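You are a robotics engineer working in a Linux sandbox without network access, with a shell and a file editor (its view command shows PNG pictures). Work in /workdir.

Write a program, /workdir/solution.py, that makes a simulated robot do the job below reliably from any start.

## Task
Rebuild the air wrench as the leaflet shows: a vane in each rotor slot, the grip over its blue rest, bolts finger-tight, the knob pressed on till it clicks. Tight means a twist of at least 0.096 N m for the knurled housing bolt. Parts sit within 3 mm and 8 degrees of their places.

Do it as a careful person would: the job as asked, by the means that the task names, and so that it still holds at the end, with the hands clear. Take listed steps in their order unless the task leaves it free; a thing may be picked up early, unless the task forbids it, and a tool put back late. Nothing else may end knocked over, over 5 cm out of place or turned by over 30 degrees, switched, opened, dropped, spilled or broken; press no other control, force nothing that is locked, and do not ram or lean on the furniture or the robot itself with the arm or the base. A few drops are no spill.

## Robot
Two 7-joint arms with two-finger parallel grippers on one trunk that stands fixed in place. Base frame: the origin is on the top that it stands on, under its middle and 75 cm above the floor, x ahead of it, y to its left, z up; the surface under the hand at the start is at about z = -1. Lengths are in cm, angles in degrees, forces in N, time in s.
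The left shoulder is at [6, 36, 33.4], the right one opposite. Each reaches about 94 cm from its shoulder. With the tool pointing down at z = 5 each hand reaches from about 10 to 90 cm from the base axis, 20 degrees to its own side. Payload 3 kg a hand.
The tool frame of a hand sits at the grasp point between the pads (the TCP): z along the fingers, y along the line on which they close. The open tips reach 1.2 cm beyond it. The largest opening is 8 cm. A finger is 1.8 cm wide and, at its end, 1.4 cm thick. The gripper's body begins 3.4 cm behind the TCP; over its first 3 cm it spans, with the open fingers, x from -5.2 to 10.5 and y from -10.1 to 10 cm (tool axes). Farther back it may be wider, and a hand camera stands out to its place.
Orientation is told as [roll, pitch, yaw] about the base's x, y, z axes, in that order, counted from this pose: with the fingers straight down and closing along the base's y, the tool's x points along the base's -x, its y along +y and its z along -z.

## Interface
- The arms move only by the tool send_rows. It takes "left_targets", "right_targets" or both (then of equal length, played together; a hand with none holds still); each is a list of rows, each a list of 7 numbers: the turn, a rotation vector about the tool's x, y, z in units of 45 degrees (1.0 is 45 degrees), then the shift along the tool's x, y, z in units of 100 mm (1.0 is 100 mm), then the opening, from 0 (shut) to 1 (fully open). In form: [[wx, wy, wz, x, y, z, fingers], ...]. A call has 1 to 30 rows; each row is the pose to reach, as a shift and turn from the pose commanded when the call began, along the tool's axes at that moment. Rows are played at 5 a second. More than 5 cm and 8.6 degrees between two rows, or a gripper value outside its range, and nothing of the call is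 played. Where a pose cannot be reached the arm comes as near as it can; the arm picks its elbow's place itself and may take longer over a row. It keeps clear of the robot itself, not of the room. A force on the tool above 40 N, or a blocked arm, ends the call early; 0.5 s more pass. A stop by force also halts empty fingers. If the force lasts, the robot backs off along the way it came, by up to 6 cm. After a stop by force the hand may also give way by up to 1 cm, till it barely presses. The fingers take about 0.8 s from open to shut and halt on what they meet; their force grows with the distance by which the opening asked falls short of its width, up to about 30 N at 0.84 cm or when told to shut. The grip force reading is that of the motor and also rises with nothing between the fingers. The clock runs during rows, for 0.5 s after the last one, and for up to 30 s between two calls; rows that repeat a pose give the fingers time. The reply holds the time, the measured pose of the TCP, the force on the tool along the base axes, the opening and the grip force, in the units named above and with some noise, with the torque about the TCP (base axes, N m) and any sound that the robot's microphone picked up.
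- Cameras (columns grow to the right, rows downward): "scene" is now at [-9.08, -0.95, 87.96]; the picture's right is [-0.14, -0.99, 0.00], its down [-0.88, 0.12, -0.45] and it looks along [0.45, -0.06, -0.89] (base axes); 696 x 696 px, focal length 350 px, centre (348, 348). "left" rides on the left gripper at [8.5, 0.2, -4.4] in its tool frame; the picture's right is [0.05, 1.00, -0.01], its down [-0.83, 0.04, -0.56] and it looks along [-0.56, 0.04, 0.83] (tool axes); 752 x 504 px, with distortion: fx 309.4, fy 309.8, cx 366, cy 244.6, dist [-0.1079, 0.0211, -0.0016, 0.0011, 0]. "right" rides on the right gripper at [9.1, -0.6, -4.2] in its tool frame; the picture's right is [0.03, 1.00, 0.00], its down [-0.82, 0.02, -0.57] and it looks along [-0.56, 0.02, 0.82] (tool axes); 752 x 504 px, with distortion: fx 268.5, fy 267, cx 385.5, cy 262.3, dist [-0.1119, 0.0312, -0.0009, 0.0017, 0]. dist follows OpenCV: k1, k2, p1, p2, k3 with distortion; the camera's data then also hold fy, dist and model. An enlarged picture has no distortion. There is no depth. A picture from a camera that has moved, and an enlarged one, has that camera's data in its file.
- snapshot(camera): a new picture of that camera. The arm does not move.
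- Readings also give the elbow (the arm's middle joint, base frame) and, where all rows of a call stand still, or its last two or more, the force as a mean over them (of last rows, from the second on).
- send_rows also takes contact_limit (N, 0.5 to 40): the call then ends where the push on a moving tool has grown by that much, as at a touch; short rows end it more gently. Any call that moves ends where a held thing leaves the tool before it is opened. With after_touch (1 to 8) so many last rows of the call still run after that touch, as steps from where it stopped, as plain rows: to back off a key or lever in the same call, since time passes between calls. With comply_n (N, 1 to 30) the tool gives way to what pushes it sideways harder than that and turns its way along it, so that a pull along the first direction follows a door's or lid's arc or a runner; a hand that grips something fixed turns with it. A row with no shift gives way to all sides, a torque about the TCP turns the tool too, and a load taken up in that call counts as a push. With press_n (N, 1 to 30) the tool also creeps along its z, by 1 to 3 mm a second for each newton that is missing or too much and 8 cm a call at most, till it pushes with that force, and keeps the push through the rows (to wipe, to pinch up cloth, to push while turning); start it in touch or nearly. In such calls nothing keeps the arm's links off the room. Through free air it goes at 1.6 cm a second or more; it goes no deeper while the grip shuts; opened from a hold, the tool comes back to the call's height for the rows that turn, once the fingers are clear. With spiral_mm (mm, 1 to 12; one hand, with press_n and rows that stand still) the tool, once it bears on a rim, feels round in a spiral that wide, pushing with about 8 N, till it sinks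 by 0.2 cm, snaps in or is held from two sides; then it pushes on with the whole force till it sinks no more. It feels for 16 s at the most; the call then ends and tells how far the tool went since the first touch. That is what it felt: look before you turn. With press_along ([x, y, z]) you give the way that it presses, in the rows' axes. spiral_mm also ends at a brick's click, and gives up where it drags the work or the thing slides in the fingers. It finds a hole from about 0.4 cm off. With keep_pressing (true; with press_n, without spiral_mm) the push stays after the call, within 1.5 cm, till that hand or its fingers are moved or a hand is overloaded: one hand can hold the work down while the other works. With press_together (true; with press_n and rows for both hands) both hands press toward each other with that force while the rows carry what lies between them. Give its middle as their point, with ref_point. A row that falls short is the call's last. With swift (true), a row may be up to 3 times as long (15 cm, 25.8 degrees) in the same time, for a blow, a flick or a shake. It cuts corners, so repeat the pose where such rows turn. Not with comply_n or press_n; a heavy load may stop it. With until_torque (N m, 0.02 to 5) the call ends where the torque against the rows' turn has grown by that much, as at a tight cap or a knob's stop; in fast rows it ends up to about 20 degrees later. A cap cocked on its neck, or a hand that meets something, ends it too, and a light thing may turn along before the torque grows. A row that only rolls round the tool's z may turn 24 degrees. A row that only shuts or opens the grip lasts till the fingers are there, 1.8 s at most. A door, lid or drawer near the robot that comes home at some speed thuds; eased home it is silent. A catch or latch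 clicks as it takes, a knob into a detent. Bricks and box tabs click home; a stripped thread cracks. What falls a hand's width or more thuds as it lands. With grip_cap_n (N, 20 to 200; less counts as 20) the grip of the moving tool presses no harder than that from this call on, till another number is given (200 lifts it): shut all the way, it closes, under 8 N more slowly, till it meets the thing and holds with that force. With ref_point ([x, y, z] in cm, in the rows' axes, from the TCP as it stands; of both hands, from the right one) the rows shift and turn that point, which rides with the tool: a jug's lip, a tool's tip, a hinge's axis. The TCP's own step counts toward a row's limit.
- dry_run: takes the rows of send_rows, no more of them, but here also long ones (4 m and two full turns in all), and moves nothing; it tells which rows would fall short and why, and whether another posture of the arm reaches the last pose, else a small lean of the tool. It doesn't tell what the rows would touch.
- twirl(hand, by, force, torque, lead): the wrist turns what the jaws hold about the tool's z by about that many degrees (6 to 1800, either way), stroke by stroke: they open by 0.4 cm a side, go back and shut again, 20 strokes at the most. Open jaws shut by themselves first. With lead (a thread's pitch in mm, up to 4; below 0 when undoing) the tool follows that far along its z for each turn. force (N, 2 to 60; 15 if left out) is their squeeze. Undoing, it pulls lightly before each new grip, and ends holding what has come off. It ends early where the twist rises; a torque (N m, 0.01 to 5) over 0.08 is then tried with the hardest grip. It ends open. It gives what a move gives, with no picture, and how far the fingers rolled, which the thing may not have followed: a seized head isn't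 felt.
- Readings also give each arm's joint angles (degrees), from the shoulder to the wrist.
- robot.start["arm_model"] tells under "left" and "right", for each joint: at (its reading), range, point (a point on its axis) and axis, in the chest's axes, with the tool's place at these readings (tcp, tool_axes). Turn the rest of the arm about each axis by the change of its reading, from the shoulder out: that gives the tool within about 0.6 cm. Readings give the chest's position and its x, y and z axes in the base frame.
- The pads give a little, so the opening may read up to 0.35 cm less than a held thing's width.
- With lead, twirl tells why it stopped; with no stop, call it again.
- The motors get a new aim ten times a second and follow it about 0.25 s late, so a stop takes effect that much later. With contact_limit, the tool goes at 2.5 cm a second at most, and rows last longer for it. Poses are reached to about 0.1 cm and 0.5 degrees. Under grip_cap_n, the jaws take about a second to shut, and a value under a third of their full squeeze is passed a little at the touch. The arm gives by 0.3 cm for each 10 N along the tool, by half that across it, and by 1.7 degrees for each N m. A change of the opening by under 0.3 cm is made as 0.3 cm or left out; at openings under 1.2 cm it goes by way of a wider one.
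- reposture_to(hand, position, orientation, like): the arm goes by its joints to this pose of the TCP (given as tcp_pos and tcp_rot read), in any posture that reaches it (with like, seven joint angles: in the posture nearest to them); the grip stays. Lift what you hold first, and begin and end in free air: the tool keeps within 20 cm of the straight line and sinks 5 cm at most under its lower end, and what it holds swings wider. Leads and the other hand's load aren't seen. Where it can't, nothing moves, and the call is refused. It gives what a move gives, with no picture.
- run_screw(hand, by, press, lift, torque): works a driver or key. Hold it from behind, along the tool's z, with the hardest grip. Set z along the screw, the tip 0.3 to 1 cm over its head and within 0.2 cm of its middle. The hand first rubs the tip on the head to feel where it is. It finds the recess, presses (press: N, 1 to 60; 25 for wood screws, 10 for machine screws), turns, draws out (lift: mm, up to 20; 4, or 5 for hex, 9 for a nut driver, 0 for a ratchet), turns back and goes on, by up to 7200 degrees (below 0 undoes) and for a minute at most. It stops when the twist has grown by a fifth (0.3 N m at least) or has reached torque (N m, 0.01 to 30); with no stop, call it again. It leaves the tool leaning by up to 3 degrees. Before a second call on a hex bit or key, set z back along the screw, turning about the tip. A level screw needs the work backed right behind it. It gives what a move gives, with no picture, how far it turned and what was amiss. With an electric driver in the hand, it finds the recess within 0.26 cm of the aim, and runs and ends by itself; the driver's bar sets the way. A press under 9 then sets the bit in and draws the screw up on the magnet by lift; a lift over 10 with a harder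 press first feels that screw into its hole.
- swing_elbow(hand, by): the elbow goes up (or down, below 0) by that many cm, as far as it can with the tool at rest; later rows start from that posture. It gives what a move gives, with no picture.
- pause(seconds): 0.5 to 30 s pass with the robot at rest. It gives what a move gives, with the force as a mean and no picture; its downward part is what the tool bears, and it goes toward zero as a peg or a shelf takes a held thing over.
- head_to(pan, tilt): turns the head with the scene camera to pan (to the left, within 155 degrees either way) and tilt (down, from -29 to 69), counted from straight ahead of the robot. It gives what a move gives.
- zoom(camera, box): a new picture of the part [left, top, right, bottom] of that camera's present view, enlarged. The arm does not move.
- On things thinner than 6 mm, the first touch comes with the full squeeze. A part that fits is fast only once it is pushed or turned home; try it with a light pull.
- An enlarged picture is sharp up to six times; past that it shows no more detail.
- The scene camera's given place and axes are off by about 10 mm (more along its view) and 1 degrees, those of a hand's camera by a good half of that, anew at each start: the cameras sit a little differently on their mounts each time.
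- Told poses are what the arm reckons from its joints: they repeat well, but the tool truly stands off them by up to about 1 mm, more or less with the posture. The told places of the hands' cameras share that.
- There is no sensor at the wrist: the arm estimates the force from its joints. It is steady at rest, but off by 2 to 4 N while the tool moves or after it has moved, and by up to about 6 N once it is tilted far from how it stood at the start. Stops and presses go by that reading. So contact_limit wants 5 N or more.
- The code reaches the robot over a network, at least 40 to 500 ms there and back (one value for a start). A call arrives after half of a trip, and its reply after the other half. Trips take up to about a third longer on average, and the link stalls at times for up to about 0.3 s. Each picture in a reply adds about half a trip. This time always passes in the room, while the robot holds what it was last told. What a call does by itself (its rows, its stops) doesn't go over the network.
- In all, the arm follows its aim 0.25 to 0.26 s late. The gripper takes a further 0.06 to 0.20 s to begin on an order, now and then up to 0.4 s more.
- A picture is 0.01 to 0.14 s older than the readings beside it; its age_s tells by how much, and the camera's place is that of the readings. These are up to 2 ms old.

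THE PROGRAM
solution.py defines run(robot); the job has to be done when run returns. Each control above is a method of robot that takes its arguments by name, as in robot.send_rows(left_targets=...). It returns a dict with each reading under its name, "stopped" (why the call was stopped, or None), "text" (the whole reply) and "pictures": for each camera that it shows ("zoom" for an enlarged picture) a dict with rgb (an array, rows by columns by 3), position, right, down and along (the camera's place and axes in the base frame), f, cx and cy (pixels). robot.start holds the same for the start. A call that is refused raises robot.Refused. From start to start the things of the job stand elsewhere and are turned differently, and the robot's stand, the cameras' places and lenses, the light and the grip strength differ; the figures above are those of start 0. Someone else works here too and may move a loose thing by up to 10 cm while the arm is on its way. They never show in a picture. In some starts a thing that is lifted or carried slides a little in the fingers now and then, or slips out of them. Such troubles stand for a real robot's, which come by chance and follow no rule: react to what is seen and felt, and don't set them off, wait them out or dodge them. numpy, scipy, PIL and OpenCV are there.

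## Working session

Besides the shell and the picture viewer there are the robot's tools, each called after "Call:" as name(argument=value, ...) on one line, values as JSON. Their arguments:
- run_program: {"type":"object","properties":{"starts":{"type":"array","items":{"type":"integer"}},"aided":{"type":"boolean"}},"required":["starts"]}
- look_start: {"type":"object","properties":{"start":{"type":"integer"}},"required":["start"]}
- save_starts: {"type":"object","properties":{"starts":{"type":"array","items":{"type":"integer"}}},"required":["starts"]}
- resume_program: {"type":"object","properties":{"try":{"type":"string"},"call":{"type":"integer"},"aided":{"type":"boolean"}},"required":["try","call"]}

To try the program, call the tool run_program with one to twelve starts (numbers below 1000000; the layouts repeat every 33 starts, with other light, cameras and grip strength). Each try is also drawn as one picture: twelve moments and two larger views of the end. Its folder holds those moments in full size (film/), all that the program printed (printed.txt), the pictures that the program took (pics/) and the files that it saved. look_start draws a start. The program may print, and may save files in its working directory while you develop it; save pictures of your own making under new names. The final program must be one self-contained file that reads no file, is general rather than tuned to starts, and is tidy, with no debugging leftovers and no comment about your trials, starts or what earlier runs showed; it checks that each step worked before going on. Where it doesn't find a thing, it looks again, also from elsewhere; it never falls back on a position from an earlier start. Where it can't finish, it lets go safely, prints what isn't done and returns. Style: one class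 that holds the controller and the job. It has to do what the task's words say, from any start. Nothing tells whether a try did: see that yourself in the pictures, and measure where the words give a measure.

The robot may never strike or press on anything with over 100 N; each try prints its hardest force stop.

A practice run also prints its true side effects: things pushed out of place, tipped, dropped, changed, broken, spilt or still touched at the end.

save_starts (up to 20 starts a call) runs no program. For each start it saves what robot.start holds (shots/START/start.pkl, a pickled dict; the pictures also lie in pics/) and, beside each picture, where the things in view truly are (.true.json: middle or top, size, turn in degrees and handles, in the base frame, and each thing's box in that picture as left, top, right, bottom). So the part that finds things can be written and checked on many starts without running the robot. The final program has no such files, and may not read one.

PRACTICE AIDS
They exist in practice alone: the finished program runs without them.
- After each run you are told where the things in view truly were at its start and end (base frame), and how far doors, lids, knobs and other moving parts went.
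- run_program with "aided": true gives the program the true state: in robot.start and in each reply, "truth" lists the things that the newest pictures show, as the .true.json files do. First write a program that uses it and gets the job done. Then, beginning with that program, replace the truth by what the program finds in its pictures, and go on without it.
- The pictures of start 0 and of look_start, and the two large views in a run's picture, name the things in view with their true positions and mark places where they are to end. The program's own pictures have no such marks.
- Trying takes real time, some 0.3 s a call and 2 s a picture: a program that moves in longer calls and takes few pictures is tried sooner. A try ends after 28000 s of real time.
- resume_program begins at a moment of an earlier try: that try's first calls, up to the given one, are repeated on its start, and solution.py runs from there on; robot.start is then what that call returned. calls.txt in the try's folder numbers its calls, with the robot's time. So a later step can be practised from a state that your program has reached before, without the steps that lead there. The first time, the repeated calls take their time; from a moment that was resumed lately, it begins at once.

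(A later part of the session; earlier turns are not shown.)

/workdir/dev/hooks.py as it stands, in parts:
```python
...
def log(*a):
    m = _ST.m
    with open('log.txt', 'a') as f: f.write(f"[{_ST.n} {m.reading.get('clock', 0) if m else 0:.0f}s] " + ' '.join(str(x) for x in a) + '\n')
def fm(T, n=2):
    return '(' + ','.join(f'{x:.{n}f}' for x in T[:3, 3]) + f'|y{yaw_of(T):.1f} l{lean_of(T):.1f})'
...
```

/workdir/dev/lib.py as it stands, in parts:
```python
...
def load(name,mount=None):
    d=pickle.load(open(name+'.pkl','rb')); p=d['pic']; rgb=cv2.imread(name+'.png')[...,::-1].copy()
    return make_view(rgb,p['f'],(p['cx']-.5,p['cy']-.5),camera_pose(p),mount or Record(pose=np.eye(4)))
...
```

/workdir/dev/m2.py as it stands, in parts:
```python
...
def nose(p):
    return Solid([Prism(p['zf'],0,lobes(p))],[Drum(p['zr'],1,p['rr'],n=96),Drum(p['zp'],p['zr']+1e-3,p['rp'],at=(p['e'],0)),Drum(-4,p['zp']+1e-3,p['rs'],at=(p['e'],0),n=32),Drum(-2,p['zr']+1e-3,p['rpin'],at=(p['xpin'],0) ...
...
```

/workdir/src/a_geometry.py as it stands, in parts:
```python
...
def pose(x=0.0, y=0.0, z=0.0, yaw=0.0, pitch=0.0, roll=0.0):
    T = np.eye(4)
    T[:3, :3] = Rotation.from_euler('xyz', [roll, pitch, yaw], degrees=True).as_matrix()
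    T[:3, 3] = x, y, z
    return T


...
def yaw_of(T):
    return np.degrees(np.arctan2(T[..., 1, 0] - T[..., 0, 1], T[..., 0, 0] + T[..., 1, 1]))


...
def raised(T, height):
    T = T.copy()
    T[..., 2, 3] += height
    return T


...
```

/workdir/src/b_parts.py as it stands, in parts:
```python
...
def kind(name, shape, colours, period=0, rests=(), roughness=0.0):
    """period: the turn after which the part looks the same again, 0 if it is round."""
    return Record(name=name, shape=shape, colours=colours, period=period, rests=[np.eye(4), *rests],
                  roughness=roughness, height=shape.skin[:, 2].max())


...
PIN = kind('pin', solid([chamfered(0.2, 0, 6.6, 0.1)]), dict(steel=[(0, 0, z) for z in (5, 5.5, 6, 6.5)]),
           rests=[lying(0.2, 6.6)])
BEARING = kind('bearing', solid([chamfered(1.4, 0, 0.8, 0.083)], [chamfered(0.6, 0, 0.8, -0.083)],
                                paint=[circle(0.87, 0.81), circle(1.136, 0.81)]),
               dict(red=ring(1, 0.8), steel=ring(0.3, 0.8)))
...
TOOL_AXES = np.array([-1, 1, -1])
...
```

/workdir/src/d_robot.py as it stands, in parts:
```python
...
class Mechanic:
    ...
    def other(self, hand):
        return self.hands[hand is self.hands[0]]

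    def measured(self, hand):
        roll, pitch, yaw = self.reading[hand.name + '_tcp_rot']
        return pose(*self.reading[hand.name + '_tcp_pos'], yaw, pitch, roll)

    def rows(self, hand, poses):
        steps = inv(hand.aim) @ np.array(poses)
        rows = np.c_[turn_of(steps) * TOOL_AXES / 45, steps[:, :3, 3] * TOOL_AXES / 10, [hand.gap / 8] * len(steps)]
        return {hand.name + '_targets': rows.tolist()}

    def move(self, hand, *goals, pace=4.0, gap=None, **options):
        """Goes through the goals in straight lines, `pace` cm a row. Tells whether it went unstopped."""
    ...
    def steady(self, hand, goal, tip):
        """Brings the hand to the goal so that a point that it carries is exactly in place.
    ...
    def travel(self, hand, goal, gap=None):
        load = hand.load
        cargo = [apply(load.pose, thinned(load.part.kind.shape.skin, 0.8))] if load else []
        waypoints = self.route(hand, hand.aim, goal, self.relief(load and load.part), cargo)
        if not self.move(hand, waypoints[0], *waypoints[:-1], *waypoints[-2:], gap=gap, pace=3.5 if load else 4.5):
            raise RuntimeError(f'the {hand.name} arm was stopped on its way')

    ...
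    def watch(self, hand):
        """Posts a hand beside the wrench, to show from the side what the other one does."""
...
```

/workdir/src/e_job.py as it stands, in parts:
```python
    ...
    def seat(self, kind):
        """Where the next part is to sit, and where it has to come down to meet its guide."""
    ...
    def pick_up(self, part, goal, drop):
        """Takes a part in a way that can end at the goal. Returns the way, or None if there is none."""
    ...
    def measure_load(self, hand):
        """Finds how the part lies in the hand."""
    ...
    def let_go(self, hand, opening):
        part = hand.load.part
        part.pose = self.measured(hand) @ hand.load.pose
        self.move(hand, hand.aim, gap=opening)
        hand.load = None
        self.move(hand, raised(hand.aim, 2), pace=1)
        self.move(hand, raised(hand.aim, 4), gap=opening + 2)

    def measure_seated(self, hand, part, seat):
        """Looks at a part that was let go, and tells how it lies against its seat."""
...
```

```bash
cd /workdir; cat src/e_job.py; cat dev/hooks.py dev/build.py dev/lib.py dev/x2.py dev/tile.py
```

```text
    # ------------------------------------------------------------ planning

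    def seat(self, kind):
        """Where the next part is to sit, and where it has to come down to meet its guide."""
        there = {part.kind.name: part.pose for part in self.placed}
        count = sum(part.kind is kind for part in self.placed)
        nose = self.nose.pose

        def over(T, point, height, yaw=0):
            return pose(*apply(T, point)[:2], nose[2, 3] + height, yaw_of(T) + yaw)

        def led(seat, point, guide):
            return seat, pose(*(guide - apply(seat, (*point, 0)))[:2]) @ seat

        centre = 0, 0, 0
        if kind in (FRONT, CYLINDER):
            return led(raised(nose, -0.3 if kind is FRONT else 0.5), PIN_AT, apply(there['pin'], (0, 0, 6.6)))
        if kind is VANE:
            slot = there['rotor'] @ pose(yaw=60 * count)
            out = (0.862 + 2.27 + apply(inv(slot) @ there['cylinder'], (-0.22, 0, 4.4))[0]) / 2
            return over(slot, (out, 0, 4.3), 0.5), over(slot, (out, 0, 6.45), 0.5)
        if kind is HOUSING:
            return nose, led(nose, (0, 0), there['rear plate'][:3, 3])[1]
        if kind is BOLT:
            return led(over(nose, (*BOLTS_AT[count], 0), -1.05), (0, 0), apply(there['cover'], (*BOLTS_AT[count], 0.6)))
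        if kind is PIN:
            seat = over(nose, (*PIN_AT, 0), -1.3)
        elif kind is BEARING:
            seat = over(there['rear plate'], centre, 5.7) if count else raised(nose, -1.1)
        elif kind is ROTOR:
            seat = over(nose, centre, -1.65, 30)
        elif kind is REAR:
            shaft = apply(there['rotor'], (0, 0, 7.5))
            x, y, _ = apply(there['pin'], (0, 0, 6.6)) - shaft
            seat = pose(*shaft[:2], nose[2, 3] + 4.9, np.degrees(np.arctan2(y, x)))
        elif kind is COVER:
            seat = over(there['housing'], (0, 0, 6.6), 6.6)
        else:
            seat = over(there['cover'], centre, 8.2)
        return seat, seat

    def awkwardness(self, poses, relief, gap, drop):
        """What each pose of a hand costs, for each arm, and by how much it has to stay higher."""
        costs = np.array([np.max([strain(hand, raised(poses, z)) for z in (0, 7, 14)], 0) + self.trespass(hand, poses)
                          for hand in self.hands])
        costs[:, (lean_of(poses) > 57) | (abs(poses[:, 2, 1]) > 0.3)] = np.inf
        lifts = np.zeros(len(poses))
        for k in np.array_split(np.flatnonzero(np.isfinite(costs).any(0)), 8):
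            tight, near, wide = np.maximum(hand_shortfalls(relief, poses[k], gap), 0)
            lifts[k] = tight
            costs[:, k] += (np.where(tight > drop, np.inf, 3 * tight / (drop + 0.1))
                            + 2.5 * np.minimum(3 * (near - tight), 1) + 0.8 * np.minimum(3 * (wide - tight), 1))
        return costs, lifts

    def options(self, part, goal, drop):
        """Ways to take a part from where it is to a goal, the easiest first."""
        kind, relief, options = part.kind, self.relief(without=part), []
        spins = np.array([pose(yaw=a) for a in range(0, 360, (kind.period or 10) if lean_of(goal) < 45 else 360)])
        outward = goal[:2, 3] - self.nose.pose[:2, 3]
        ways = holds(part)
        for g in kind.grips:
            G = np.array([way.pose for way in ways if way.grip is g])
            pick_costs = self.awkwardness(part.pose @ G, relief, g.opening, 0)[0] + g.cost
            if kind in (FRONT, REAR, CYLINDER):
                pick_costs += 0.6 * (1 + G[:, 0, 0])
            usable = np.isfinite(pick_costs).any(0)
            if not usable.any():
                continue
            G, pick_costs = G[usable], pick_costs[:, usable]
            puts, index = np.unique((goal @ spins @ G[:, None]).reshape(-1, 16).round(4) + 0, axis=0, return_inverse=True)
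            puts, index = puts.reshape(-1, 4, 4), index.reshape(len(G), -1)
            put_costs, lifts = self.awkwardness(puts, relief, g.opening, drop)
            if 1 < norm(outward) < 4:
                put_costs += 0.4 * (1 + puts[:, :2, 0] @ unit(outward))
            costs = pick_costs[:, :, None] + put_costs[:, index]
            options += [Record(cost=costs[h, i, s], hand=self.hands[h], grip=g, hold=G[i], spin=spins[s],
                               pick=part.pose @ G[i], put=puts[index[i, s]], lift=lifts[index[i, s]])
                        for h, i, s in np.argwhere(np.isfinite(costs))]
        return sorted(options, key=lambda option: option.cost), relief

    def plan(self, part, goal, drop):
        """The easiest of those ways that the arm can truly follow."""
        options, relief = self.options(part, goal, drop)
        for _ in range(40):
            if not options:
                break
            way = options[0]
            hand, other = way.hand, self.other(way.hand)
            if other.post != 'parked':
                if self.trespass(hand, way.pick) > 0.2 or norm(way.pick[:2, 3] - other.shoulder[:2]) < 30:
                    self.park(other)
                else:
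                    self.watch(other)
            there = [*self.route(hand, hand.aim, standoff(way.pick), relief), way.pick]
            put = raised(way.put, way.lift)
            onward = [*self.route(hand, way.pick, raised(put, part.kind.entry + 3), relief), put]
            end = 'pick' if not self.in_reach(hand, there) else 'put' if not self.in_reach(hand, there + onward) else None
            if end is None:
                return way
            options = [o for o in options
                       if o.hand is not hand or abs(getattr(o, end) - getattr(way, end))[:3, :3].max() > 0.3]
        return None

    # ------------------------------------------------------------ handling

    def hand_parts(self, hand):
        H, gap = self.measured(hand), self.reading[hand.name + '_finger_gap']
        return [make_part(PALM, H), *(make_part(FINGER, H @ pose(yaw=a) @ pose(y=gap / 2)) for a in (0, 180))]

    def look_closely(self, hand, part):
        """Measures a part on the bench from the hand above it. Tells whether it is there."""
        kind = part.kind
        bare = apply(part.pose, kind.shape.edges[:, :3])
        bare = bare[bare[:, 2] > part.buried]
        around = (thinned(bare, 0.5)[:, None] + ring(1.2, 0)).reshape(-1, 3)
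        view = self.photo(hand, around)
        poses = [part.pose @ pose(yaw=a) for a in ((-8, 0, 8) if kind.period else (0,))]
        if lean_of(part.pose) > 45 and kind in (ROTOR, KNOB):
            poses += [T @ pose(z=kind.height, pitch=180) for T in poses]
        found = search(view, kind, poses, patch(view, around), 0.06, 4, part.buried, 0.1)
        found = [p for p in found if p.support > 0.25 and norm(middle(p) - middle(part)) < 1.6]
        if found:
            part.pose, part.support = found[0].pose, found[0].support
        return bool(found)

    def pick_up(self, part, goal, drop):
        """Takes a part in a way that can end at the goal. Returns the way, or None if there is none."""
        for _ in range(3):
            way = self.plan(part, goal, drop)
            if way is None:
                return None
            hand, g = way.hand, way.grip
            self.travel(hand, standoff(way.pick), gap=g.opening + 0.6)
            if not self.look_closely(hand, part):
                raise LookupError(f'the {part.kind.name} is not where it was')
            grasp = part.pose @ way.hold
            change = inv(way.pick) @ grasp
            relief = self.relief(without=part)
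            if norm(change[:3, 3]) < 0.8 and norm(turn_of(change)) < 8 and hand_shortfalls(relief, grasp, g.opening)[0] < 0.1:
                break
        else:
            raise LookupError(f'the {part.kind.name} cannot be made out')
        roomy = hand_shortfalls(relief, grasp, g.opening + 0.6)[1] < 0
        self.move(hand, raised(grasp, 3), gap=g.opening + 0.6 * roomy, pace=2)
        if not self.move(hand, grasp, pace=0.5, contact_limit=TOUCH):
            raise LookupError(f'the fingers met something beside the {part.kind.name}')
        if part.kind.height < 1 or part.kind is ROTOR:
            self.steady(hand, grasp, grasp[:3, 3])
        self.move(hand, hand.aim, gap=0)
        hand.load = Record(part=part, pose=inv(self.measured(hand)) @ part.pose, width=g.width)
        self.check_grip(hand)
        self.move(hand, raised(hand.aim, 1), raised(hand.aim, 4), pace=1)
        self.check_grip(hand)
        return way

    def check_grip(self, hand):
        gap, width = self.reading[hand.name + '_finger_gap'], hand.load.width
        if not max(0.1, width - 0.5) < gap < width + 0.3:
            raise LookupError(f'the {hand.load.part.kind.name} is not in the fingers')

    def landmarks(self):
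        """What can still be seen of the wrench."""
        names = [part.kind.name for part in self.placed]
        first = names.index('housing') if 'housing' in names else 0
        hidden = [VANE, PIN] if 'rear plate' in names else []
        return [self.nose] + [part for k, part in enumerate(self.placed)
                              if k >= first and part.kind not in hidden and (k or 'front plate' not in names)]

    def look_at_work(self, hand, part):
        """Pictures of a part at the wrench from both hands, each trued on the wrench itself."""
        marks = self.landmarks()
        hiders = [*marks, part, *self.hand_parts(hand)]
        points = np.vstack([apply(p.pose, p.kind.shape.edges[::5, :3]) for p in (*marks, part)])
        views = [self.photo(h, points) for h in (hand, self.other(hand))]
        H = views[0].told.pose @ inv(hand.bracket)
        fit(views, marks, [*(loose(view.told, 0.08, 0.05) for view in views),
                           *(loose(p, (0.02, 0.02, 0), (0.3, 0.3, 1)) for p in marks[1:])], 0.25, hiders)
        return views, hiders, H

    def measure_load(self, hand):
        """Finds how the part lies in the hand."""
        self.check_grip(hand)
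        part = hand.load.part
        part.pose, part.buried = self.measured(hand) @ hand.load.pose, -np.inf
        views, hiders, H = self.look_at_work(hand, part)
        fit(views, [part], [loose(part, (0.3, 0.1, 0.3), (2, 4, 2), H)], 0.5, hiders)
        hand.load.pose = inv(H) @ part.pose

    def insert(self, way):
        """Lines the part up over its guide, lowers it by touch and lets it go."""
        hand, part = way.hand, way.hand.load.part
        kind = part.kind

        def hand_at(which, height):
            return raised(self.seat(kind)[which], height) @ way.spin @ inv(hand.load.pose)

        self.travel(hand, hand_at(1, kind.entry + 3))
        self.watch(self.other(hand))
        for attempt in range(4):
            self.move(hand, hand_at(1, kind.entry + 1), pace=0.5, contact_limit=TOUCH)
            for _ in range(4):
                before = hand_at(1, kind.entry + 0.5)
                self.measure_load(hand)
                over = hand_at(1, kind.entry + 0.5)
                tip = (over @ hand.load.pose)[:3, 3]
                self.steady(hand, over, tip)
                if norm(apply(before @ inv(over), tip) - tip) < 0.12 and norm(turn_of(before @ inv(over))) < 1.5:
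                    break
            end = hand_at(0, way.lift + 0.03)
            if self.move(hand, raised(hand.aim, -min(1.0, hand.aim[2, 3] - end[2, 3])), pace=0.15, contact_limit=TOUCH):
                if hand.aim[2, 3] > end[2, 3] + 0.1:
                    self.move(hand, end if kind.entry > 2 else raised(hand.aim, end[2, 3] - hand.aim[2, 3]),
                              pace=0.3, contact_limit=TOUCH)
            self.check_grip(hand)
            if self.measured(hand)[2, 3] < end[2, 3] + (1.5 if kind is BOLT else 0.25):
                return self.let_go(hand, way.grip.opening)
            self.move(hand, raised(hand.aim, hand_at(1, kind.entry + 1)[2, 3] - hand.aim[2, 3]), pace=0.5)
        raise RuntimeError(f'the {kind.name} does not go in')

    def let_go(self, hand, opening):
        part = hand.load.part
        part.pose = self.measured(hand) @ hand.load.pose
        self.move(hand, hand.aim, gap=opening)
        hand.load = None
        self.move(hand, raised(hand.aim, 2), pace=1)
        self.move(hand, raised(hand.aim, 4), gap=opening + 2)

    def measure_seated(self, hand, part, seat):
        """Looks at a part that was let go, and tells how it lies against its seat."""
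        released = part.pose
        part.pose = seat
        views, hiders, _ = self.look_at_work(hand, part)
        tries = []
        for height in np.arange(0, max(released[2, 3] - seat[2, 3], 0) + 0.6, 0.4):
            part.pose = raised(seat, height)
            fit(views, [part], [loose(part, 0.2, 3)], 0.3, hiders)
            tries.append((part.support, part.pose))
        part.support, part.pose = max(tries, key=lambda t: t[0])
        return inv(seat) @ part.pose

    def install(self, kind):
        seat = self.seat(kind)[0]
        parts = sorted((p for p in self.spare if p.kind is kind), key=lambda p: norm(middle(p) - seat[:3, 3]))
        for part in parts:
            way = self.pick_up(part, seat, kind.drop)
            if way:
                break
        else:
            raise RuntimeError(f'no way to take the {kind.name}')
        self.insert(way)
        self.measure_seated(way.hand, part, self.seat(kind)[0] @ way.spin)
        self.spare = [p for p in self.spare if p is not part]
        self.placed.append(part)

    def work(self):
        if self.nose is None:
            self.get_to_know_the_bench()
        for kind in ORDER[len(self.placed):]:
            self.install(kind)


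# ================= development hooks
import pickle as _pk, time as _time, traceback as _tb, base64 as _b64, zlib as _zl
_LOG = []; _ST = Record(n=0, m=None, t0=_time.time(), truth={}, depth=0)
def log(*a):
    m = _ST.m
    with open('log.txt', 'a') as f: f.write(f"[{_ST.n} {m.reading.get('clock', 0) if m else 0:.0f}s] " + ' '.join(str(x) for x in a) + '\n')
def fm(T, n=2):
    return '(' + ','.join(f'{x:.{n}f}' for x in T[:3, 3]) + f'|y{yaw_of(T):.1f} l{lean_of(T):.1f})'
def fd(T):
    return '(' + ','.join(f'{x:.2f}' for x in T[:3, 3]) + '|' + ','.join(f'{x:.1f}' for x in turn_of(T)) + ')'
class _Robot:
    def __init__(s, r): s.r = r; s.start = r.start; s.Refused = r.Refused
    def __getattr__(s, name):
        def call(**k):
            try: out = getattr(s.r, name)(**k)
            except s.r.Refused as e: log('REFUSED', name, e); raise
            _ST.n += 1
            opts = {a: b for a, b in k.items() if 'targets' not in a}
            h = k.get('hand') or ('left' if 'left_targets' in k else 'right')
            if name == 'dry_run':
                if 'every row is in' not in out['text']: log('  dry', h, out['text'][:200].replace('\n', ' '))
            elif name != 'zoom':
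                extra = {a: b for a, b in out.items() if not a.startswith(('left_', 'right_', 'chest', 'head', 'text', 'pictures', 'clock', 'truth', 'stopped')) and 'joints allow' not in a and 'times' not in a}
                if out['stopped'] or extra or opts:
                    log('  ', name, h, opts, out.get(h + '_tcp_pos'), 'F', out.get(h + '_ft_force'), 'gap', out.get(h + '_finger_gap'), str(out['stopped'])[:110], str(extra)[:400] if extra else '')
            for t in out.get('truth') or []: _ST.truth[t['name'], tuple(t['centre'])] = t
            return out
        return call
def _draw(view, parts, hiders=()):
    im = (255 * (view.rgb[..., ::-1] / 255.) ** .75).astype('u1').copy()
    for k, part in enumerate(parts):
        P, _ = seen_edges(part.kind.shape, part.pose, eye_of(view)[:3, 3], [h for h in hiders if h is not part]); P = P[P[:, 2] > part.buried]
        for p in project(view, P):
            if abs(p).max() < 1e4: cv2.circle(im, tuple(int(c) for c in np.round(p * 16)), 14, (0, 255, 0) if k == len(parts) - 1 else (255, 0, 255), -1, cv2.LINE_AA, 4)
    return im
def _save(name, views, parts, hiders=()):
    cv2.imwrite(f'o{_ST.n:04d}_{name.replace(" ", "")}.jpg', np.hstack([_draw(v, parts, hiders) for v in views]), [cv2.IMWRITE_JPEG_QUALITY, 88])
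def _pp(p): return dict(kind=p.kind.name, pose=p.pose, buried=p.buried, rest={k: v for k, v in vars(p).items() if k not in ('kind', 'pose', 'buried')})
def _vv(v): return dict(png=cv2.imencode('.png', v.rgb)[1], f=v.f, centre=v.centre, told=v.told.pose, mount=v.mount.pose)
def _wrap(owner, name, before=None, after=None):
    g = globals()
    old = getattr(owner, name, None) if owner else g.get(name)
    if old is None: return
    def new(*a, **k):
        b = before(*a, **k) if before else None
        r = old(*a, **k)
        if after: after(r, b, *a, **k)
        return r
    setattr(owner, name, new) if owner else g.__setitem__(name, new)
def _parts_after(r, b, view, wanted, mask, bench, fallen):
    log('find_parts', len(wanted), fallen, ' '.join(f'{p.kind.name[:3]}{fm(p.pose, 1)}{p.score:.2f}' for p in r)); _save('find', [view], r)
    _pk.dump((_vv(view), [k.name for k in wanted], np.packbits(mask), bench, fallen), open(f'f{_ST.n:04d}.pkl', 'wb'))
_wrap(None, 'find_parts', after=_parts_after)
_wrap(Mechanic, 'calibrate', after=lambda r, b, s, h: log('calibrated', h.name, fd(h.mount.pose), 'nose', fm(s.nose.pose, 3), round(s.nose.support, 2)))
_wrap(Mechanic, '__init__', after=lambda r, b, s, robot: setattr(_ST, 'm', s))
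def _dump(m): _pk.dump(_state(m), open(f's{len(m.placed):02d}_{m.reading["clock"]:.1f}.pkl', 'wb'))
_wrap(Mechanic, 'install', before=lambda s, k: (log('=====', k.name, len(s.placed), 'wall', round(_time.time() - _ST.t0)), _dump(s)))
_wrap(Mechanic, 'plan', after=lambda w, b, s, p, g, d: log('plan', p.kind.name, fm(p.pose), *((w.hand.name, f'cost {w.cost:.1f} w{w.grip.width} pick', fm(w.pick, 1), 'put', fm(w.put, 1), f'lift {w.lift:.2f}') if w else ['NONE'])))
_wrap(Mechanic, 'photo', after=lambda v, b, s, h, p: setattr(_ST, 'view', v))
_wrap(Mechanic, 'look_closely', before=lambda s, h, p: p.pose, after=lambda r, b, s, h, p: (log('close', r, fm(p.pose), 'chg', fd(inv(b) @ p.pose), f'sup {p.support:.2f}'), _save('close' + p.kind.name, [_ST.view], [p])))
def _work_after(r, b, s, h, p):
    _ST.work = r; _ST.shift = [fd(inv(t) @ v.told.pose)[:17] for v, t in zip(r[0], _ST.tolds[-2:])]
    _pk.dump(dict(views=[dict(_vv(v), raw=t) for v, t in zip(r[0], _ST.tolds[-2:])], hiders=[_pp(x) for x in r[1]], H=r[2]), open(f'w{_ST.n:04d}.pkl', 'wb'))
_ST.tolds = []
_wrap(Mechanic, 'enlarged', after=lambda v, *a: _ST.tolds.append(v.told.pose))
_wrap(Mechanic, 'look_at_work', after=_work_after)
_wrap(Mechanic, 'measure_load', before=lambda s, h: h.load.pose, after=lambda r, b, s, h: (log('load chg', fd(h.load.pose @ inv(b)), 'tip', (h.load.pose[:3, 3] - b[:3, 3]).round(2), f'sup {h.load.part.support:.2f} nose {s.nose.support:.2f}', *_ST.shift), _save('load' + h.load.part.kind.name, _ST.work[0], [*s.landmarks(), h.load.part], _ST.work[1])))
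_wrap(Mechanic, 'measure_seated', after=lambda r, b, s, h, p, seat: (log('SEATED', p.kind.name, fd(inv(seat) @ p.pose), 'in nose', fm(inv(s.nose.pose) @ p.pose), f'sup {p.support:.2f}'), _save('seat' + p.kind.name, _ST.work[0], [*s.landmarks(), p], _ST.work[1])))
_wrap(Mechanic, 'let_go', before=lambda s, h, *a: log('let go at', fm(inv(s.nose.pose) @ s.measured(h) @ h.load.pose), 'F', s.reading[h.name + '_ft_force']))
#MORE
def _state(m):
    return dict(bench=m.bench, leaflet=m.leaflet, wood=m.wood.astype('f2'), nose=_pp(m.nose), spare=[_pp(p) for p in m.spare], placed=[_pp(p) for p in m.placed], n=_ST.n,
                cams=[{k: ({a: (b.shape if a == 'rgb' else b) for a, b in v.items()} if k == 'lens' else v) for k, v in vars(h).items()} for h in (*m.hands, m.head)])
def _restore(robot, blob):
    d = _pk.loads(_zl.decompress(_b64.b64decode(blob))); m = Mechanic.__new__(Mechanic); m.robot = robot; _ST.m = m
    K = {k.name: k for k in (*ORDER, NOSE)}
    mk = lambda p: Record(kind=K[p['kind']], pose=p['pose'], buried=p['buried'], **p['rest'])
    m.bench, m.leaflet, m.wood, m.nose = d['bench'], d['leaflet'], d['wood'].astype(float), mk(d['nose'])
    m.spare, m.placed = [mk(p) for p in d['spare']], [mk(p) for p in d['placed']]
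    cams = [Record(**c) for c in d['cams']]
    for c in cams: c.lens['rgb'] = np.zeros(c.lens['rgb'], 'u1')
    m.hands, m.head = cams[:2], cams[2]; _ST.n = d['n']; m.reading = {}; m.reading = robot.pause(seconds=0.5)
    return m
"""build.py [test file|-] [state pkl] ; build.py final"""
import sys,glob,zlib,base64
s=''.join(open(f).read() for f in sorted(glob.glob('/workdir/src/*_*.py')))
if sys.argv[1:2]!=['final']:
    s+=open('/workdir/dev/hooks.py').read()
    blob=base64.b64encode(zlib.compress(open(sys.argv[2],'rb').read())) if len(sys.argv)>2 else None
    s+=f'_BLOB={blob!r}\n'+(open(sys.argv[1]).read() if sys.argv[1:] and sys.argv[1]!='-' else 'def _test(m): m.work()\n')
    s+='''
def run(robot):
    robot = _Robot(robot)
    try: _test(_restore(robot, _BLOB) if _BLOB else Mechanic(robot))
    except Exception: log(_tb.format_exc()); print('EXC')
    log('END wall', round(_time.time() - _ST.t0), 'cpu', round(_time.process_time()))
'''
compile(s,'s','exec'); open('/workdir/solution.py','w').write(s); print(len(s.splitlines()),'lines')
import glob,pickle,json,time,sys
for f in sorted(glob.glob('/workdir/src/[a-y]_*.py')): exec(compile(open(f).read(),f,'exec'))
from tile import tile
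def load(name,mount=None):
    d=pickle.load(open(name+'.pkl','rb')); p=d['pic']; rgb=cv2.imread(name+'.png')[...,::-1].copy()
    return make_view(rgb,p['f'],(p['cx']-.5,p['cy']-.5),camera_pose(p),mount or Record(pose=np.eye(4)))
def truth(i):
    out=[]
    for f in sorted(glob.glob(f'/workdir/shots/{i}/pics/*.true.json')):
        d=json.load(open(f))
        for t in (d if isinstance(d,list) else d.get('things',d)):
            if not any(t['centre']==o['centre'] for o in out): out.append(t)
    return out
def survey(i):
    v=stitch([load(f'/workdir/runs/007_start{i}/t{j}{k}') for j in range(2) for k in range(4)])
    h,w=v.rgb.shape[:2]; v.grey=np.median(v.rgb[h//4:h*3//4,w//4:w*3//4].reshape(-1,3),0); return v
def draw(view,parts,hiders=(),im=None,col=(0,255,0),label=False):
    if im is None: im=(255*(view.rgb[...,::-1]/255.)**.75).astype('u1').copy()
    for part in parts:
        P,_=seen_edges(part.kind.shape,part.pose,eye_of(view)[:3,3],[h for h in hiders if h is not part]); P=P[P[:,2]>part.buried]
        for p in project(view,P):
            if abs(p).max()<1e4: cv2.circle(im,tuple(int(c) for c in np.round(p*16)),12,col,-1,cv2.LINE_AA,4)
        if label: cv2.putText(im,f'{part.kind.name[:3]}{part.score:.2f}',tuple(int(c) for c in project(view,part.pose[:3,3])),0,.5,(0,255,255),1,cv2.LINE_AA)
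    return im
def zooms(run): return sorted(glob.glob(f'/workdir/runs/{run}/pics/*_zoom.png'),key=lambda f:int(f.split('/')[-1].split('_')[0]))
def pic(f,mount=None):
    p=json.load(open(f[:-4]+'.json')); rgb=cv2.imread(f)[...,::-1].copy()
    return make_view(rgb,p['f'],(p['cx']-.5,p['cy']-.5),camera_pose(p),mount or Record(pose=np.eye(4)))
def unv(d): return make_view(cv2.imdecode(d['png'],1),d['f'],d['centre'],d['told'],Record(pose=d['mount']))
KINDS={k.name:k for k in (*ORDER,NOSE,FINGER,PALM)}
def fm(T, n=2): return '(' + ','.join(f'{x:.{n}f}' for x in T[:3, 3]) + f'|y{yaw_of(T):.1f} l{lean_of(T):.1f})'
def fd(T): return '(' + ','.join(f'{x:.2f}' for x in T[:3, 3]) + '|' + ','.join(f'{x:.1f}' for x in turn_of(T)) + ')'
def _test(m):
    m.get_to_know_the_bench()
    log('scene mount',fd(m.head.mount.pose),'missing',[k.name for k in m.missing()])
    for k in ORDER[:5]: m.install(k)
    _dump(m)
import sys,cv2,numpy as np
def tile(files,out,cols=2,scale=1.0,gamma=1.0):
    ims=[cv2.imread(f) if isinstance(f,str) else f for f in files]
    h=max(i.shape[0] for i in ims); w=max(i.shape[1] for i in ims)
    ims=[cv2.copyMakeBorder(i,0,h-i.shape[0],0,w-i.shape[1],0) for i in ims]
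    while len(ims)%cols: ims.append(ims[0]*0)
    m=np.vstack([np.hstack(ims[r:r+cols]) for r in range(0,len(ims),cols)])
    if scale!=1: m=cv2.resize(m,None,fx=scale,fy=scale,interpolation=cv2.INTER_AREA if scale<1 else cv2.INTER_CUBIC)
    if gamma!=1: m=(255*(m/255.)**gamma).astype('u1')
    cv2.imwrite(out,m)
if __name__=='__main__':
    tile(sys.argv[4:],'/workdir/pics/t.png',int(sys.argv[1]),float(sys.argv[2]),float(sys.argv[3]))
```

View /workdir/start0/pics/000_scene.png

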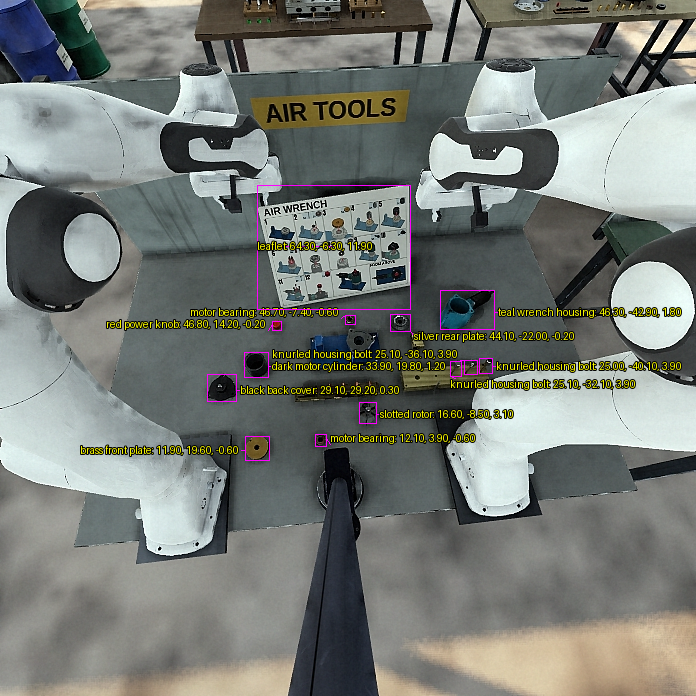

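```bash
cd /workdir; ls runs/012_start4 | head -80; cat runs/012_start4/log.txt | cut -c1-260; cat runs/012_start4/calls.txt | tail -20
```

```text
calls.txt
f0054.pkl
f0060.pkl
f0068.pkl
film
film.png
log.txt
o0054_find.jpg
o0060_find.jpg
o0068_find.jpg
o0075_closebearing.jpg
o0085_loadbearing.jpg
o0098_seatbearing.jpg
o0104_closepin.jpg
o0115_loadpin.jpg
o0126_loadpin.jpg
o0134_loadpin.jpg
o0141_loadpin.jpg
pics
printed.txt
s00_114.1.pkl
s01_154.7.pkl
solution.py
w0085.pkl
w0098.pkl
w0115.pkl
w0126.pkl
w0134.pkl
w0141.pkl
[1 0s]    head_to right {'pan': 0, 'tilt': 64} [61.24, -28.0, 27.36] F [0.2, -0.2, 0.0] gap 8.0 None 
[31 40s] calibrated right (-0.31,0.40,0.86|0.0,0.2,-0.2) nose (34.435,-10.325,5.659|y-86.5 l0.0) 0.73
[52 75s] calibrated left (-0.20,1.18,0.40|0.4,0.2,-0.4) nose (34.412,-10.406,5.701|y-86.4 l0.0) 0.71
[54 82s] find_parts 9 False hou(41.2,-40.5,-0.4|y-55.6 l0.1)0.75 cov(47.6,-12.7,-0.4|y55.3 l0.1)0.49 cyl(19.0,27.1,-0.4|y43.6 l0.2)0.73 fro(33.3,29.8,-0.4|y168.0 l0.3)0.78 rea(44.6,-3.6,-0.4|y34.0 l0.1)0.67 bea(19.6,14.7,-0.4|y-0.0 l0.1)0.61 bea(45.7,9.2,-0.4|
[60 98s] find_parts 10 False van(23.1,-9.2,0.2|y35.4 l0.1)0.44 van(22.4,4.5,0.2|y160.0 l0.2)0.43 van(27.3,-19.6,0.2|y67.3 l0.2)0.43 van(23.0,-5.7,0.2|y22.9 l0.2)0.40 van(21.7,1.1,0.2|y6.9 l0.6)0.36 van(22.5,-12.9,0.2|y2.5 l0.4)0.31 bol(25.4,9.4,-0.4|y-0.1 l2.1
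[68 114s] find_parts 3 False bol(25.1,-38.5,-0.4|y-0.0 l1.7)0.42 bol(24.9,-34.5,-0.4|y0.1 l1.8)0.38 pin(24.6,-30.5,-0.4|y0.0 l1.0)0.62
[68 114s] scene mount (0.51,-0.45,0.22|0.5,0.1,0.6) missing []
[68 114s] ===== bearing 0 wall 89
[72 119s] plan bearing (45.70,9.20,-0.37|y-0.0 l0.1) left cost 3.4 w2.8 pick (45.7,9.2,1.3|y-10.0 l0.1) put (34.4,-10.4,6.3|y-106.4 l0.0) lift 0.65
[75 125s] close True (45.64,9.20,-0.37|y-0.0 l0.1) chg (-0.06,-0.00,-0.00|-0.2,-0.0,-0.0) sup 0.64
[77 127s]    send_rows left {'contact_limit': 7} [45.71, 9.19, 1.27] F [0.3, -0.5, 1.2] gap 4.3 None 
[83 139s]    send_rows left {'contact_limit': 7} [34.36, -10.39, 8.16] F [-1.8, -0.4, 0.4] gap 2.67 None 
[85 140s] load chg (0.02,-0.01,-0.07|-0.2,0.0,-0.0) tip [ 0.02 -0.01 -0.07] sup 0.69 nose 0.65 (-0.02,-0.02,0.03 (0.05,0.01,-0.06|
[93 149s]    send_rows left {'contact_limit': 7} [34.44, -10.37, 7.03] F [-0.5, -0.6, 0.4] gap 2.67 None 
[93 151s] let go at (-0.01,0.02,-0.40|y-10.0 l0.2) F [-0.5, -0.6, 0.4]
[98 155s] SEATED bearing (-0.00,0.03,0.73|0.2,-0.4,0.0) in nose (0.00,0.03,-0.37|y-10.0 l0.5) sup 0.72
[98 155s] ===== pin 1 wall 117
[102 161s] plan pin (24.57,-30.46,-0.37|y0.0 l1.0) left cost 1.8 w0.4 pick (24.6,-30.5,6.0|y-99.9 l9.2) put (34.6,-12.8,10.8|y173.6 l10.0) lift 0.00
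[104 165s] close True (24.57,-30.54,-0.34|y-0.5 l1.0) chg (0.00,-0.08,0.03|-0.6,-1.2,-0.5) sup 0.68
[106 166s]    send_rows left {'contact_limit': 7} [24.47, -30.52, 6.04] F [0.4, -0.3, 0.2] gap 1.98 None 
[113 181s]    send_rows left {'contact_limit': 7} [34.59, -12.89, 12.82] F [1.6, 0.8, 0.5] gap 0.33 None 
[115 183s] load chg (-0.02,0.04,-0.06|-0.0,0.6,-0.1) tip [-0.08  0.03 -0.05] sup 0.58 nose 0.82 (0.02,-0.04,0.00| (0.05,0.00,-0.06|
[121 190s]    send_rows left {'contact_limit': 7} [34.66, -12.85, 11.66] F [0.9, 1.9, 5.2] gap 0.33 None 
[122 192s]    send_rows left {'contact_limit': 7} [34.68, -12.79, 11.34] F [0.6, -0.1, -2.3] gap 0.33 stopped in row 3 (left hand): the force on the tool changed by as much as was asked; the commanded pose now li 
[124 194s]    send_rows left {'contact_limit': 7} [34.65, -12.8, 13.04] F [0.3, 1.0, -0.1] gap 0.33 None 
[126 196s] load chg (0.02,0.01,0.01|0.3,0.9,-0.1) tip [-0.08  0.05  0.03] sup 0.61 nose 0.82 (0.04,-0.02,-0.01 (0.05,0.00,-0.07|
[129 198s]    send_rows left {'contact_limit': 7} [34.68, -12.83, 11.65] F [-1.3, 1.3, 4.5] gap 0.33 None 
[130 200s]    send_rows left {'contact_limit': 7} [34.73, -12.79, 11.31] F [1.8, 0.9, -1.3] gap 0.33 stopped in row 4 (left hand): the force on the tool changed by as much as was asked; the commanded pose now li 
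[132 203s]    send_rows left {'contact_limit': 7} [34.6, -12.8, 13.07] F [0.0, 1.1, -0.5] gap 0.33 None 
[134 204s] load chg (0.01,-0.01,0.00|-0.2,0.6,-0.1) tip [-0.05 -0.03  0.01] sup 0.62 nose 0.82 (0.03,-0.01,-0.01 (0.05,0.00,-0.07|
[137 207s]    send_rows left {'contact_limit': 7} [34.66, -12.85, 11.66] F [-0.4, 0.5, 0.5] gap 0.33 stopped in row 8 (left hand): the force on the tool changed by as much as was asked; the commanded pose now li 
[139 211s]    send_rows left {'contact_limit': 7} [34.68, -12.82, 12.91] F [0.4, 0.9, -2.0] gap 0.33 None 
[141 212s] load chg (-0.02,0.00,-0.01|-0.0,-0.1,-0.1) tip [-0.01 -0.   -0.02] sup 0.62 nose 0.82 (0.03,-0.04,-0.00 (0.05,0.00,-0.06|
[145 216s]    send_rows left {'contact_limit': 7} [34.67, -12.84, 11.66] F [0.2, 1.8, 4.5] gap 0.33 None 
[146 218s]    send_rows left {'contact_limit': 7} [34.72, -12.88, 11.41] F [-1.4, 2.5, -0.9] gap 0.33 stopped in row 3 (left hand): the force on the tool changed by as much as was asked; the commanded pose now li 
[147 221s] Traceback (most recent call last):
  File "solution.py", line 1365, in run
    try: _test(_restore(robot, _BLOB) if _BLOB else Mechanic(robot))
         ~~~~~^^^^^^^^^^^^^^^^^^^^^^^^^^^^^^^^^^^^^^^^^^^^^^^^^^^^^^
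  File "solution.py", line 1360, in _test
    for k in ORDER[:5]: m.install(k)
                        ~~~~~~~~~^^^
  File "solution.py", line 1318, in new
    r = old(*a, **k)
  File "solution.py", line 1261, in install
    self.insert(way)
    ~~~~~~~~~~~^^^^^
  File "solution.py", line 1229, in insert
    raise RuntimeError(f'the {kind.name} does not go in')
RuntimeError: the pin does not go in

[147 221s] END wall 179 cpu 25
128 198.3 s send_rows
129 200.5 s send_rows
130 201.8 s send_rows
131 203.4 s send_rows
132 204.4 s send_rows
133 204.5 s zoom
134 204.6 s zoom
135 206.0 s send_rows
136 207.2 s send_rows
137 209.3 s send_rows
138 210.7 s send_rows
139 211.7 s send_rows
140 211.8 s zoom
141 212.0 s zoom
142 213.3 s send_rows
143 214.6 s send_rows
144 215.7 s send_rows
145 217.9 s send_rows
146 219.2 s send_rows
147 220.8 s send_rows
```

```bash
cd /workdir/dev; cat > x3.py <<'EOF'
def _press(m, hand, force, rows=6, **options):
    down = (hand.aim[:3,:3].T @ (0,0,-1)) * TOOL_AXES
    m.reading = m.robot.send_rows(**m.rows(hand, [hand.aim]*rows), press_n=force, press_along=down.tolist(), **options)
    log('TEXT', ' | '.join(l for l in m.reading['text'].splitlines() if not l.startswith(('left_','right_','chest','head','clock'))))
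    hand.aim = m.measured(hand)
    log('hand in nose', fm(inv(m.nose.pose) @ hand.aim))
def _test(m):
    hand = m.hands[1]
    b = m.placed[0]
    H = pose(*b.pose[:2,3], m.nose.pose[2,3] + 1.2 + 1.2, yaw_of(hand.aim))
    m.move(hand, raised(H, 2), gap=0); m.move(hand, H)
    m.move(hand, raised(H, -1.5), pace=.15, contact_limit=6); log(m.reading['stopped'])
    log('hand in nose', fm(inv(m.nose.pose) @ m.measured(hand)))
    for f in (5, 10, 15, 25): _press(m, hand, f)
    m.move(hand, raised(hand.aim, 4), gap=5); log('hand in nose', fm(inv(m.nose.pose) @ m.measured(hand)))
    m.placed = []; m.measure_seated(hand, b, m.seat(BEARING)[0]); m.placed = [b]
    part = [p for p in m.spare if p.kind is PIN][0]
    way = m.pick_up(part, m.seat(PIN)[0], 0.2); hand = way.hand; kind = PIN
    def hand_at(which, height): return raised(m.seat(kind)[which], height) @ way.spin @ inv(hand.load.pose)
    m.travel(hand, hand_at(1, kind.entry + 3)); m.watch(m.other(hand))
    m.move(hand, hand_at(1, kind.entry + 1)); m.measure_load(hand)
    over = hand_at(1, kind.entry + 0.5); m.steady(hand, over, (over @ hand.load.pose)[:3, 3])
    for k in range(8):
        m.move(hand, raised(hand.aim, -.2), pace=.15)
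        log('pin', fm(inv(m.nose.pose) @ m.measured(hand) @ hand.load.pose), m.reading[hand.name+'_ft_force'])
    for f in (5, 10, 15, 25):
        _press(m, hand, f); log('pin', fm(inv(m.nose.pose) @ m.measured(hand) @ hand.load.pose), m.reading[hand.name+'_ft_force'])
    m.let_go(hand, 1.4); m.measure_seated(hand, part, m.seat(PIN)[0])
EOF
python3 build.py x3.py ../runs/012_start4/s01_154.7.pkl; grep -n "154\.[0-9]" ../runs/012_start4/calls.txt
```

```text
1390 lines
96:96 154.7 s send_rows
97:97 154.8 s zoom
98:98 154.9 s zoom
```

Call:
resume_program(try="012_start4", call=98)

```text
start 4: the program ran to its end; ended at 227 s after 52 calls; force stops 0; side effects: none; picture: runs/013_start4/film.png
truly, at the start (base frame, cm): motor bearing middle [19.6, 14.8, 0.0], turned 13.0 degrees; brass front plate middle [33.3, 29.9, 0.0], turned 168.0 degrees; slotted rotor middle [47.7, -23.1, 3.6], turned 26.0 degrees; dark motor cylinder middle [19.0, 27.3, 1.8], turned 43.0 degrees; silver rear plate middle [44.6, -3.5, 0.4], turned 34.0 degrees; motor bearing middle [45.7, 9.3, 0.0], turned 80.0 degrees; teal wrench housing middle [37.7, -35.3, 2.9], turned -55.0 degrees; black back cover middle [47.2, -12.6, 0.9], turned 175.0 degrees; knurled housing bolt middle [25.0, -34.5, 4.5], turned -87.0 degrees; knurled housing bolt middle [25.3, -38.5, 4.5], turned -87.0 degrees; knurled housing bolt middle [25.5, -42.5, 4.5], turned -87.0 degrees; red power knob middle [39.8, 13.1, 0.4], turned 165.0 degrees; leaflet middle [60.8, 6.5, 12.5], turned -85.0 degrees
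truly, at the end (base frame, cm): motor bearing middle [19.6, 14.8, 0.0], turned 13.0 degrees; dowel pin middle [34.7, -12.8, 7.9], turned -172.0 degrees; brass front plate middle [33.3, 29.9, 0.0], turned 168.0 degrees; slotted rotor middle [47.7, -23.1, 3.6], turned 26.0 degrees; dark motor cylinder middle [19.0, 27.3, 1.8], turned 43.0 degrees; rotor vane middle [21.5, 4.7, 2.3], turned 3.0 degrees; rotor vane middle [21.7, 1.2, 2.3], turned 3.0 degrees; rotor vane middle [21.9, -2.3, 2.3], turned 3.0 degrees; rotor vane middle [22.2, -5.8, 2.3], turned 3.0 degrees; rotor vane middle [22.4, -9.3, 2.3], turned 3.0 degrees; rotor vane middle [22.6, -12.8, 2.3], turned 3.0 degrees; silver rear plate middle [44.6, -3.5, 0.4], turned 34.0 degrees; motor bearing middle [34.5, -10.3, 5.0], turned -16.0 degrees; teal wrench housing middle [37.7, -35.3, 2.9], turned -55.0 degrees; black back cover middle [47.2, -12.6, 0.9], turned 175.0 degrees; knurled housing bolt middle [25.0, -34.5, 4.5], turned -87.0 degrees
```

```bash
cd /workdir; cat runs/013_start4/log.txt | cut -c1-520; cat runs/013_start4/printed.txt | head
```

```text
[99 0s]    pause right {'seconds': 0.5} [44.33, -39.08, 23.78] F [0.1, -1.7, -1.8] gap 8.0 None 
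[102 158s]    send_rows left {'contact_limit': 6} [34.47, -10.42, 7.29] F [0.3, 1.0, 0.8] gap 0.0 stopped in row 9 (left hand): the force on the tool changed by as much as was asked; the commanded pose now li 
[102 161s] stopped in row 9 (left hand): the force on the tool changed by as much as was asked; the commanded pose now lies on the row's line, as far along as the tool got
[102 161s] hand in nose (0.02,0.06,1.59|y-20.0 l0.2)
[103 161s]    send_rows left {'press_n': 5, 'press_along': [-0.0034906514152237317, -0.0017453177327606357, 0.9999923845803572]} [34.48, -10.43, 7.28] F [-0.5, 2.8, 5.5] gap 0.0 None 
[103 162s] TEXT left joints allow a turn about the tool's z of: [200.0, -200.0]
[103 162s] hand in nose (0.03,0.07,1.58|y-20.0 l0.2)
[104 162s]    send_rows left {'press_n': 10, 'press_along': [-0.0034906514152237317, -0.0017453177327606357, 0.9999923845803572]} [34.47, -10.43, 7.26] F [-1.7, 1.9, 9.3] gap 0.0 None 
[104 164s] TEXT left joints allow a turn about the tool's z of: [200.0, -200.0]
[104 164s] hand in nose (0.03,0.06,1.56|y-20.0 l0.4)
[105 164s]    send_rows left {'press_n': 15, 'press_along': [-0.003490651415223732, -0.005235931932136121, 0.9999801999887294]} [34.46, -10.45, 6.93] F [-0.2, 3.0, 12.2] gap 0.0 None 
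[105 166s] TEXT left joints allow a turn about the tool's z of: [200.0, -200.0]
[105 166s] hand in nose (0.05,0.05,1.23|y-20.0 l0.3)
[106 166s]    send_rows left {'press_n': 25, 'press_along': [-0.001745328365898309, -0.005235955856592641, 0.9999847691815925]} [34.48, -10.45, 6.65] F [-4.0, 7.3, 24.9] gap 0.0 None 
[106 168s] TEXT left joints allow a turn about the tool's z of: [200.0, -200.0]
[106 168s] hand in nose (0.05,0.07,0.95|y-20.0 l0.1)
[107 169s] hand in nose (-0.04,-0.02,3.81|y-20.0 l0.2)
[109 169s] SEATED bearing (0.02,0.03,-0.00|-0.1,-0.3,-0.0) in nose (0.02,0.03,-1.10|y-0.0 l0.3) sup 0.69
[113 176s] plan pin (24.57,-30.46,-0.37|y0.0 l1.0) left cost 1.8 w0.4 pick (24.6,-30.5,6.0|y-99.9 l9.2) put (34.6,-12.8,10.8|y173.6 l10.0) lift 0.00
[115 179s] close True (24.56,-30.56,-0.32|y-0.5 l0.9) chg (-0.00,-0.10,0.05|-0.7,-1.2,-0.5) sup 0.70
[117 180s]    send_rows left {'contact_limit': 7} [24.57, -30.55, 6.06] F [-1.9, -0.3, -0.6] gap 1.95 None 
[126 197s] load chg (-0.01,0.13,-0.05|0.2,0.5,-0.0) tip [-0.06  0.15 -0.04] sup 0.59 nose 0.78 (0.01,-0.01,-0.01 (0.05,0.00,-0.07|
[134 207s] pin (2.38,0.06,0.14|y0.2 l0.3) [-2.2, 2.2, -0.9]
[135 208s] pin (2.39,0.05,-0.08|y0.2 l0.3) [-0.2, -0.4, 0.2]
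[136 209s] pin (2.44,0.03,-0.26|y0.2 l0.3) [2.4, 0.8, 1.3]
[137 210s] pin (2.45,0.03,-0.37|y0.2 l0.3) [1.1, 1.6, 3.9]
[138 211s] pin (2.48,0.04,-0.44|y0.2 l0.2) [-0.5, 2.0, 7.0]
[139 212s] pin (2.49,0.10,-0.59|y0.2 l0.3) [0.3, 0.9, 7.4]
[140 214s] pin (2.53,0.10,-0.70|y0.2 l0.4) [-1.0, 0.8, 11.3]
[141 215s] pin (2.51,0.10,-0.77|y0.2 l0.4) [-0.2, 0.8, 13.4]
[142 215s]    send_rows left {'press_n': 5, 'press_along': [0.17708474031958352, -0.006870925723343845, 0.9841716238165225]} [34.69, -12.82, 11.36] F [0.4, -0.5, 6.3] gap 0.33 None 
[142 217s] TEXT left joints allow a turn about the tool's z of: [110.0, -260.0]
[142 217s] hand in nose (2.43,0.13,5.66|y-100.0 l10.1)
[142 217s] pin (2.48,0.10,-0.77|y0.2 l0.4) [0.4, -0.5, 6.3]
[143 217s]    send_rows left {'press_n': 10, 'press_along': [0.17536672609198714, -0.005154823042263714, 0.9844896846484382]} [34.72, -12.83, 11.35] F [-0.6, 1.8, 9.8] gap 0.33 None 
[143 218s] TEXT left joints allow a turn about the tool's z of: [110.0, -260.0]
[143 218s] hand in nose (2.44,0.16,5.65|y-100.0 l10.2)
[143 218s] pin (2.50,0.12,-0.78|y0.2 l0.4) [-0.6, 1.8, 9.8]
[144 218s]    send_rows left {'press_n': 15, 'press_along': [0.1770847403195833, -0.0068709257233438, 0.9841716238165223]} [34.82, -12.88, 11.21] F [1.7, 1.2, 12.6] gap 0.33 None 
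[144 220s] TEXT left joints allow a turn about the tool's z of: [110.0, -260.0]
[144 220s] hand in nose (2.50,0.25,5.51|y-99.9 l10.0)
[144 220s] pin (2.55,0.24,-0.92|y0.3 l0.5) [1.7, 1.2, 12.6]
[145 220s]    send_rows left {'press_n': 25, 'press_along': [0.17364817766693036, -0.005156417775673509, 0.9847942535111978]} [34.84, -12.9, 10.62] F [-1.6, 6.5, 26.0] gap 0.35 None 
[145 222s] TEXT left joints allow a turn about the tool's z of: [110.0, -280.0]
[145 222s] hand in nose (2.52,0.27,4.92|y-99.9 l10.1)
[145 222s] pin (2.56,0.25,-1.51|y0.3 l0.4) [-1.6, 6.5, 26.0]
[145 222s] let go at (2.56,0.25,-1.51|y0.3 l0.4) F [-1.6, 6.5, 26.0]
[150 227s] SEATED pin (0.02,-0.02,0.21|-2.1,0.4,0.0) in nose (2.44,-0.02,-1.09|y0.0 l2.2) sup 0.62
[150 227s] END wall 124 cpu 3
```

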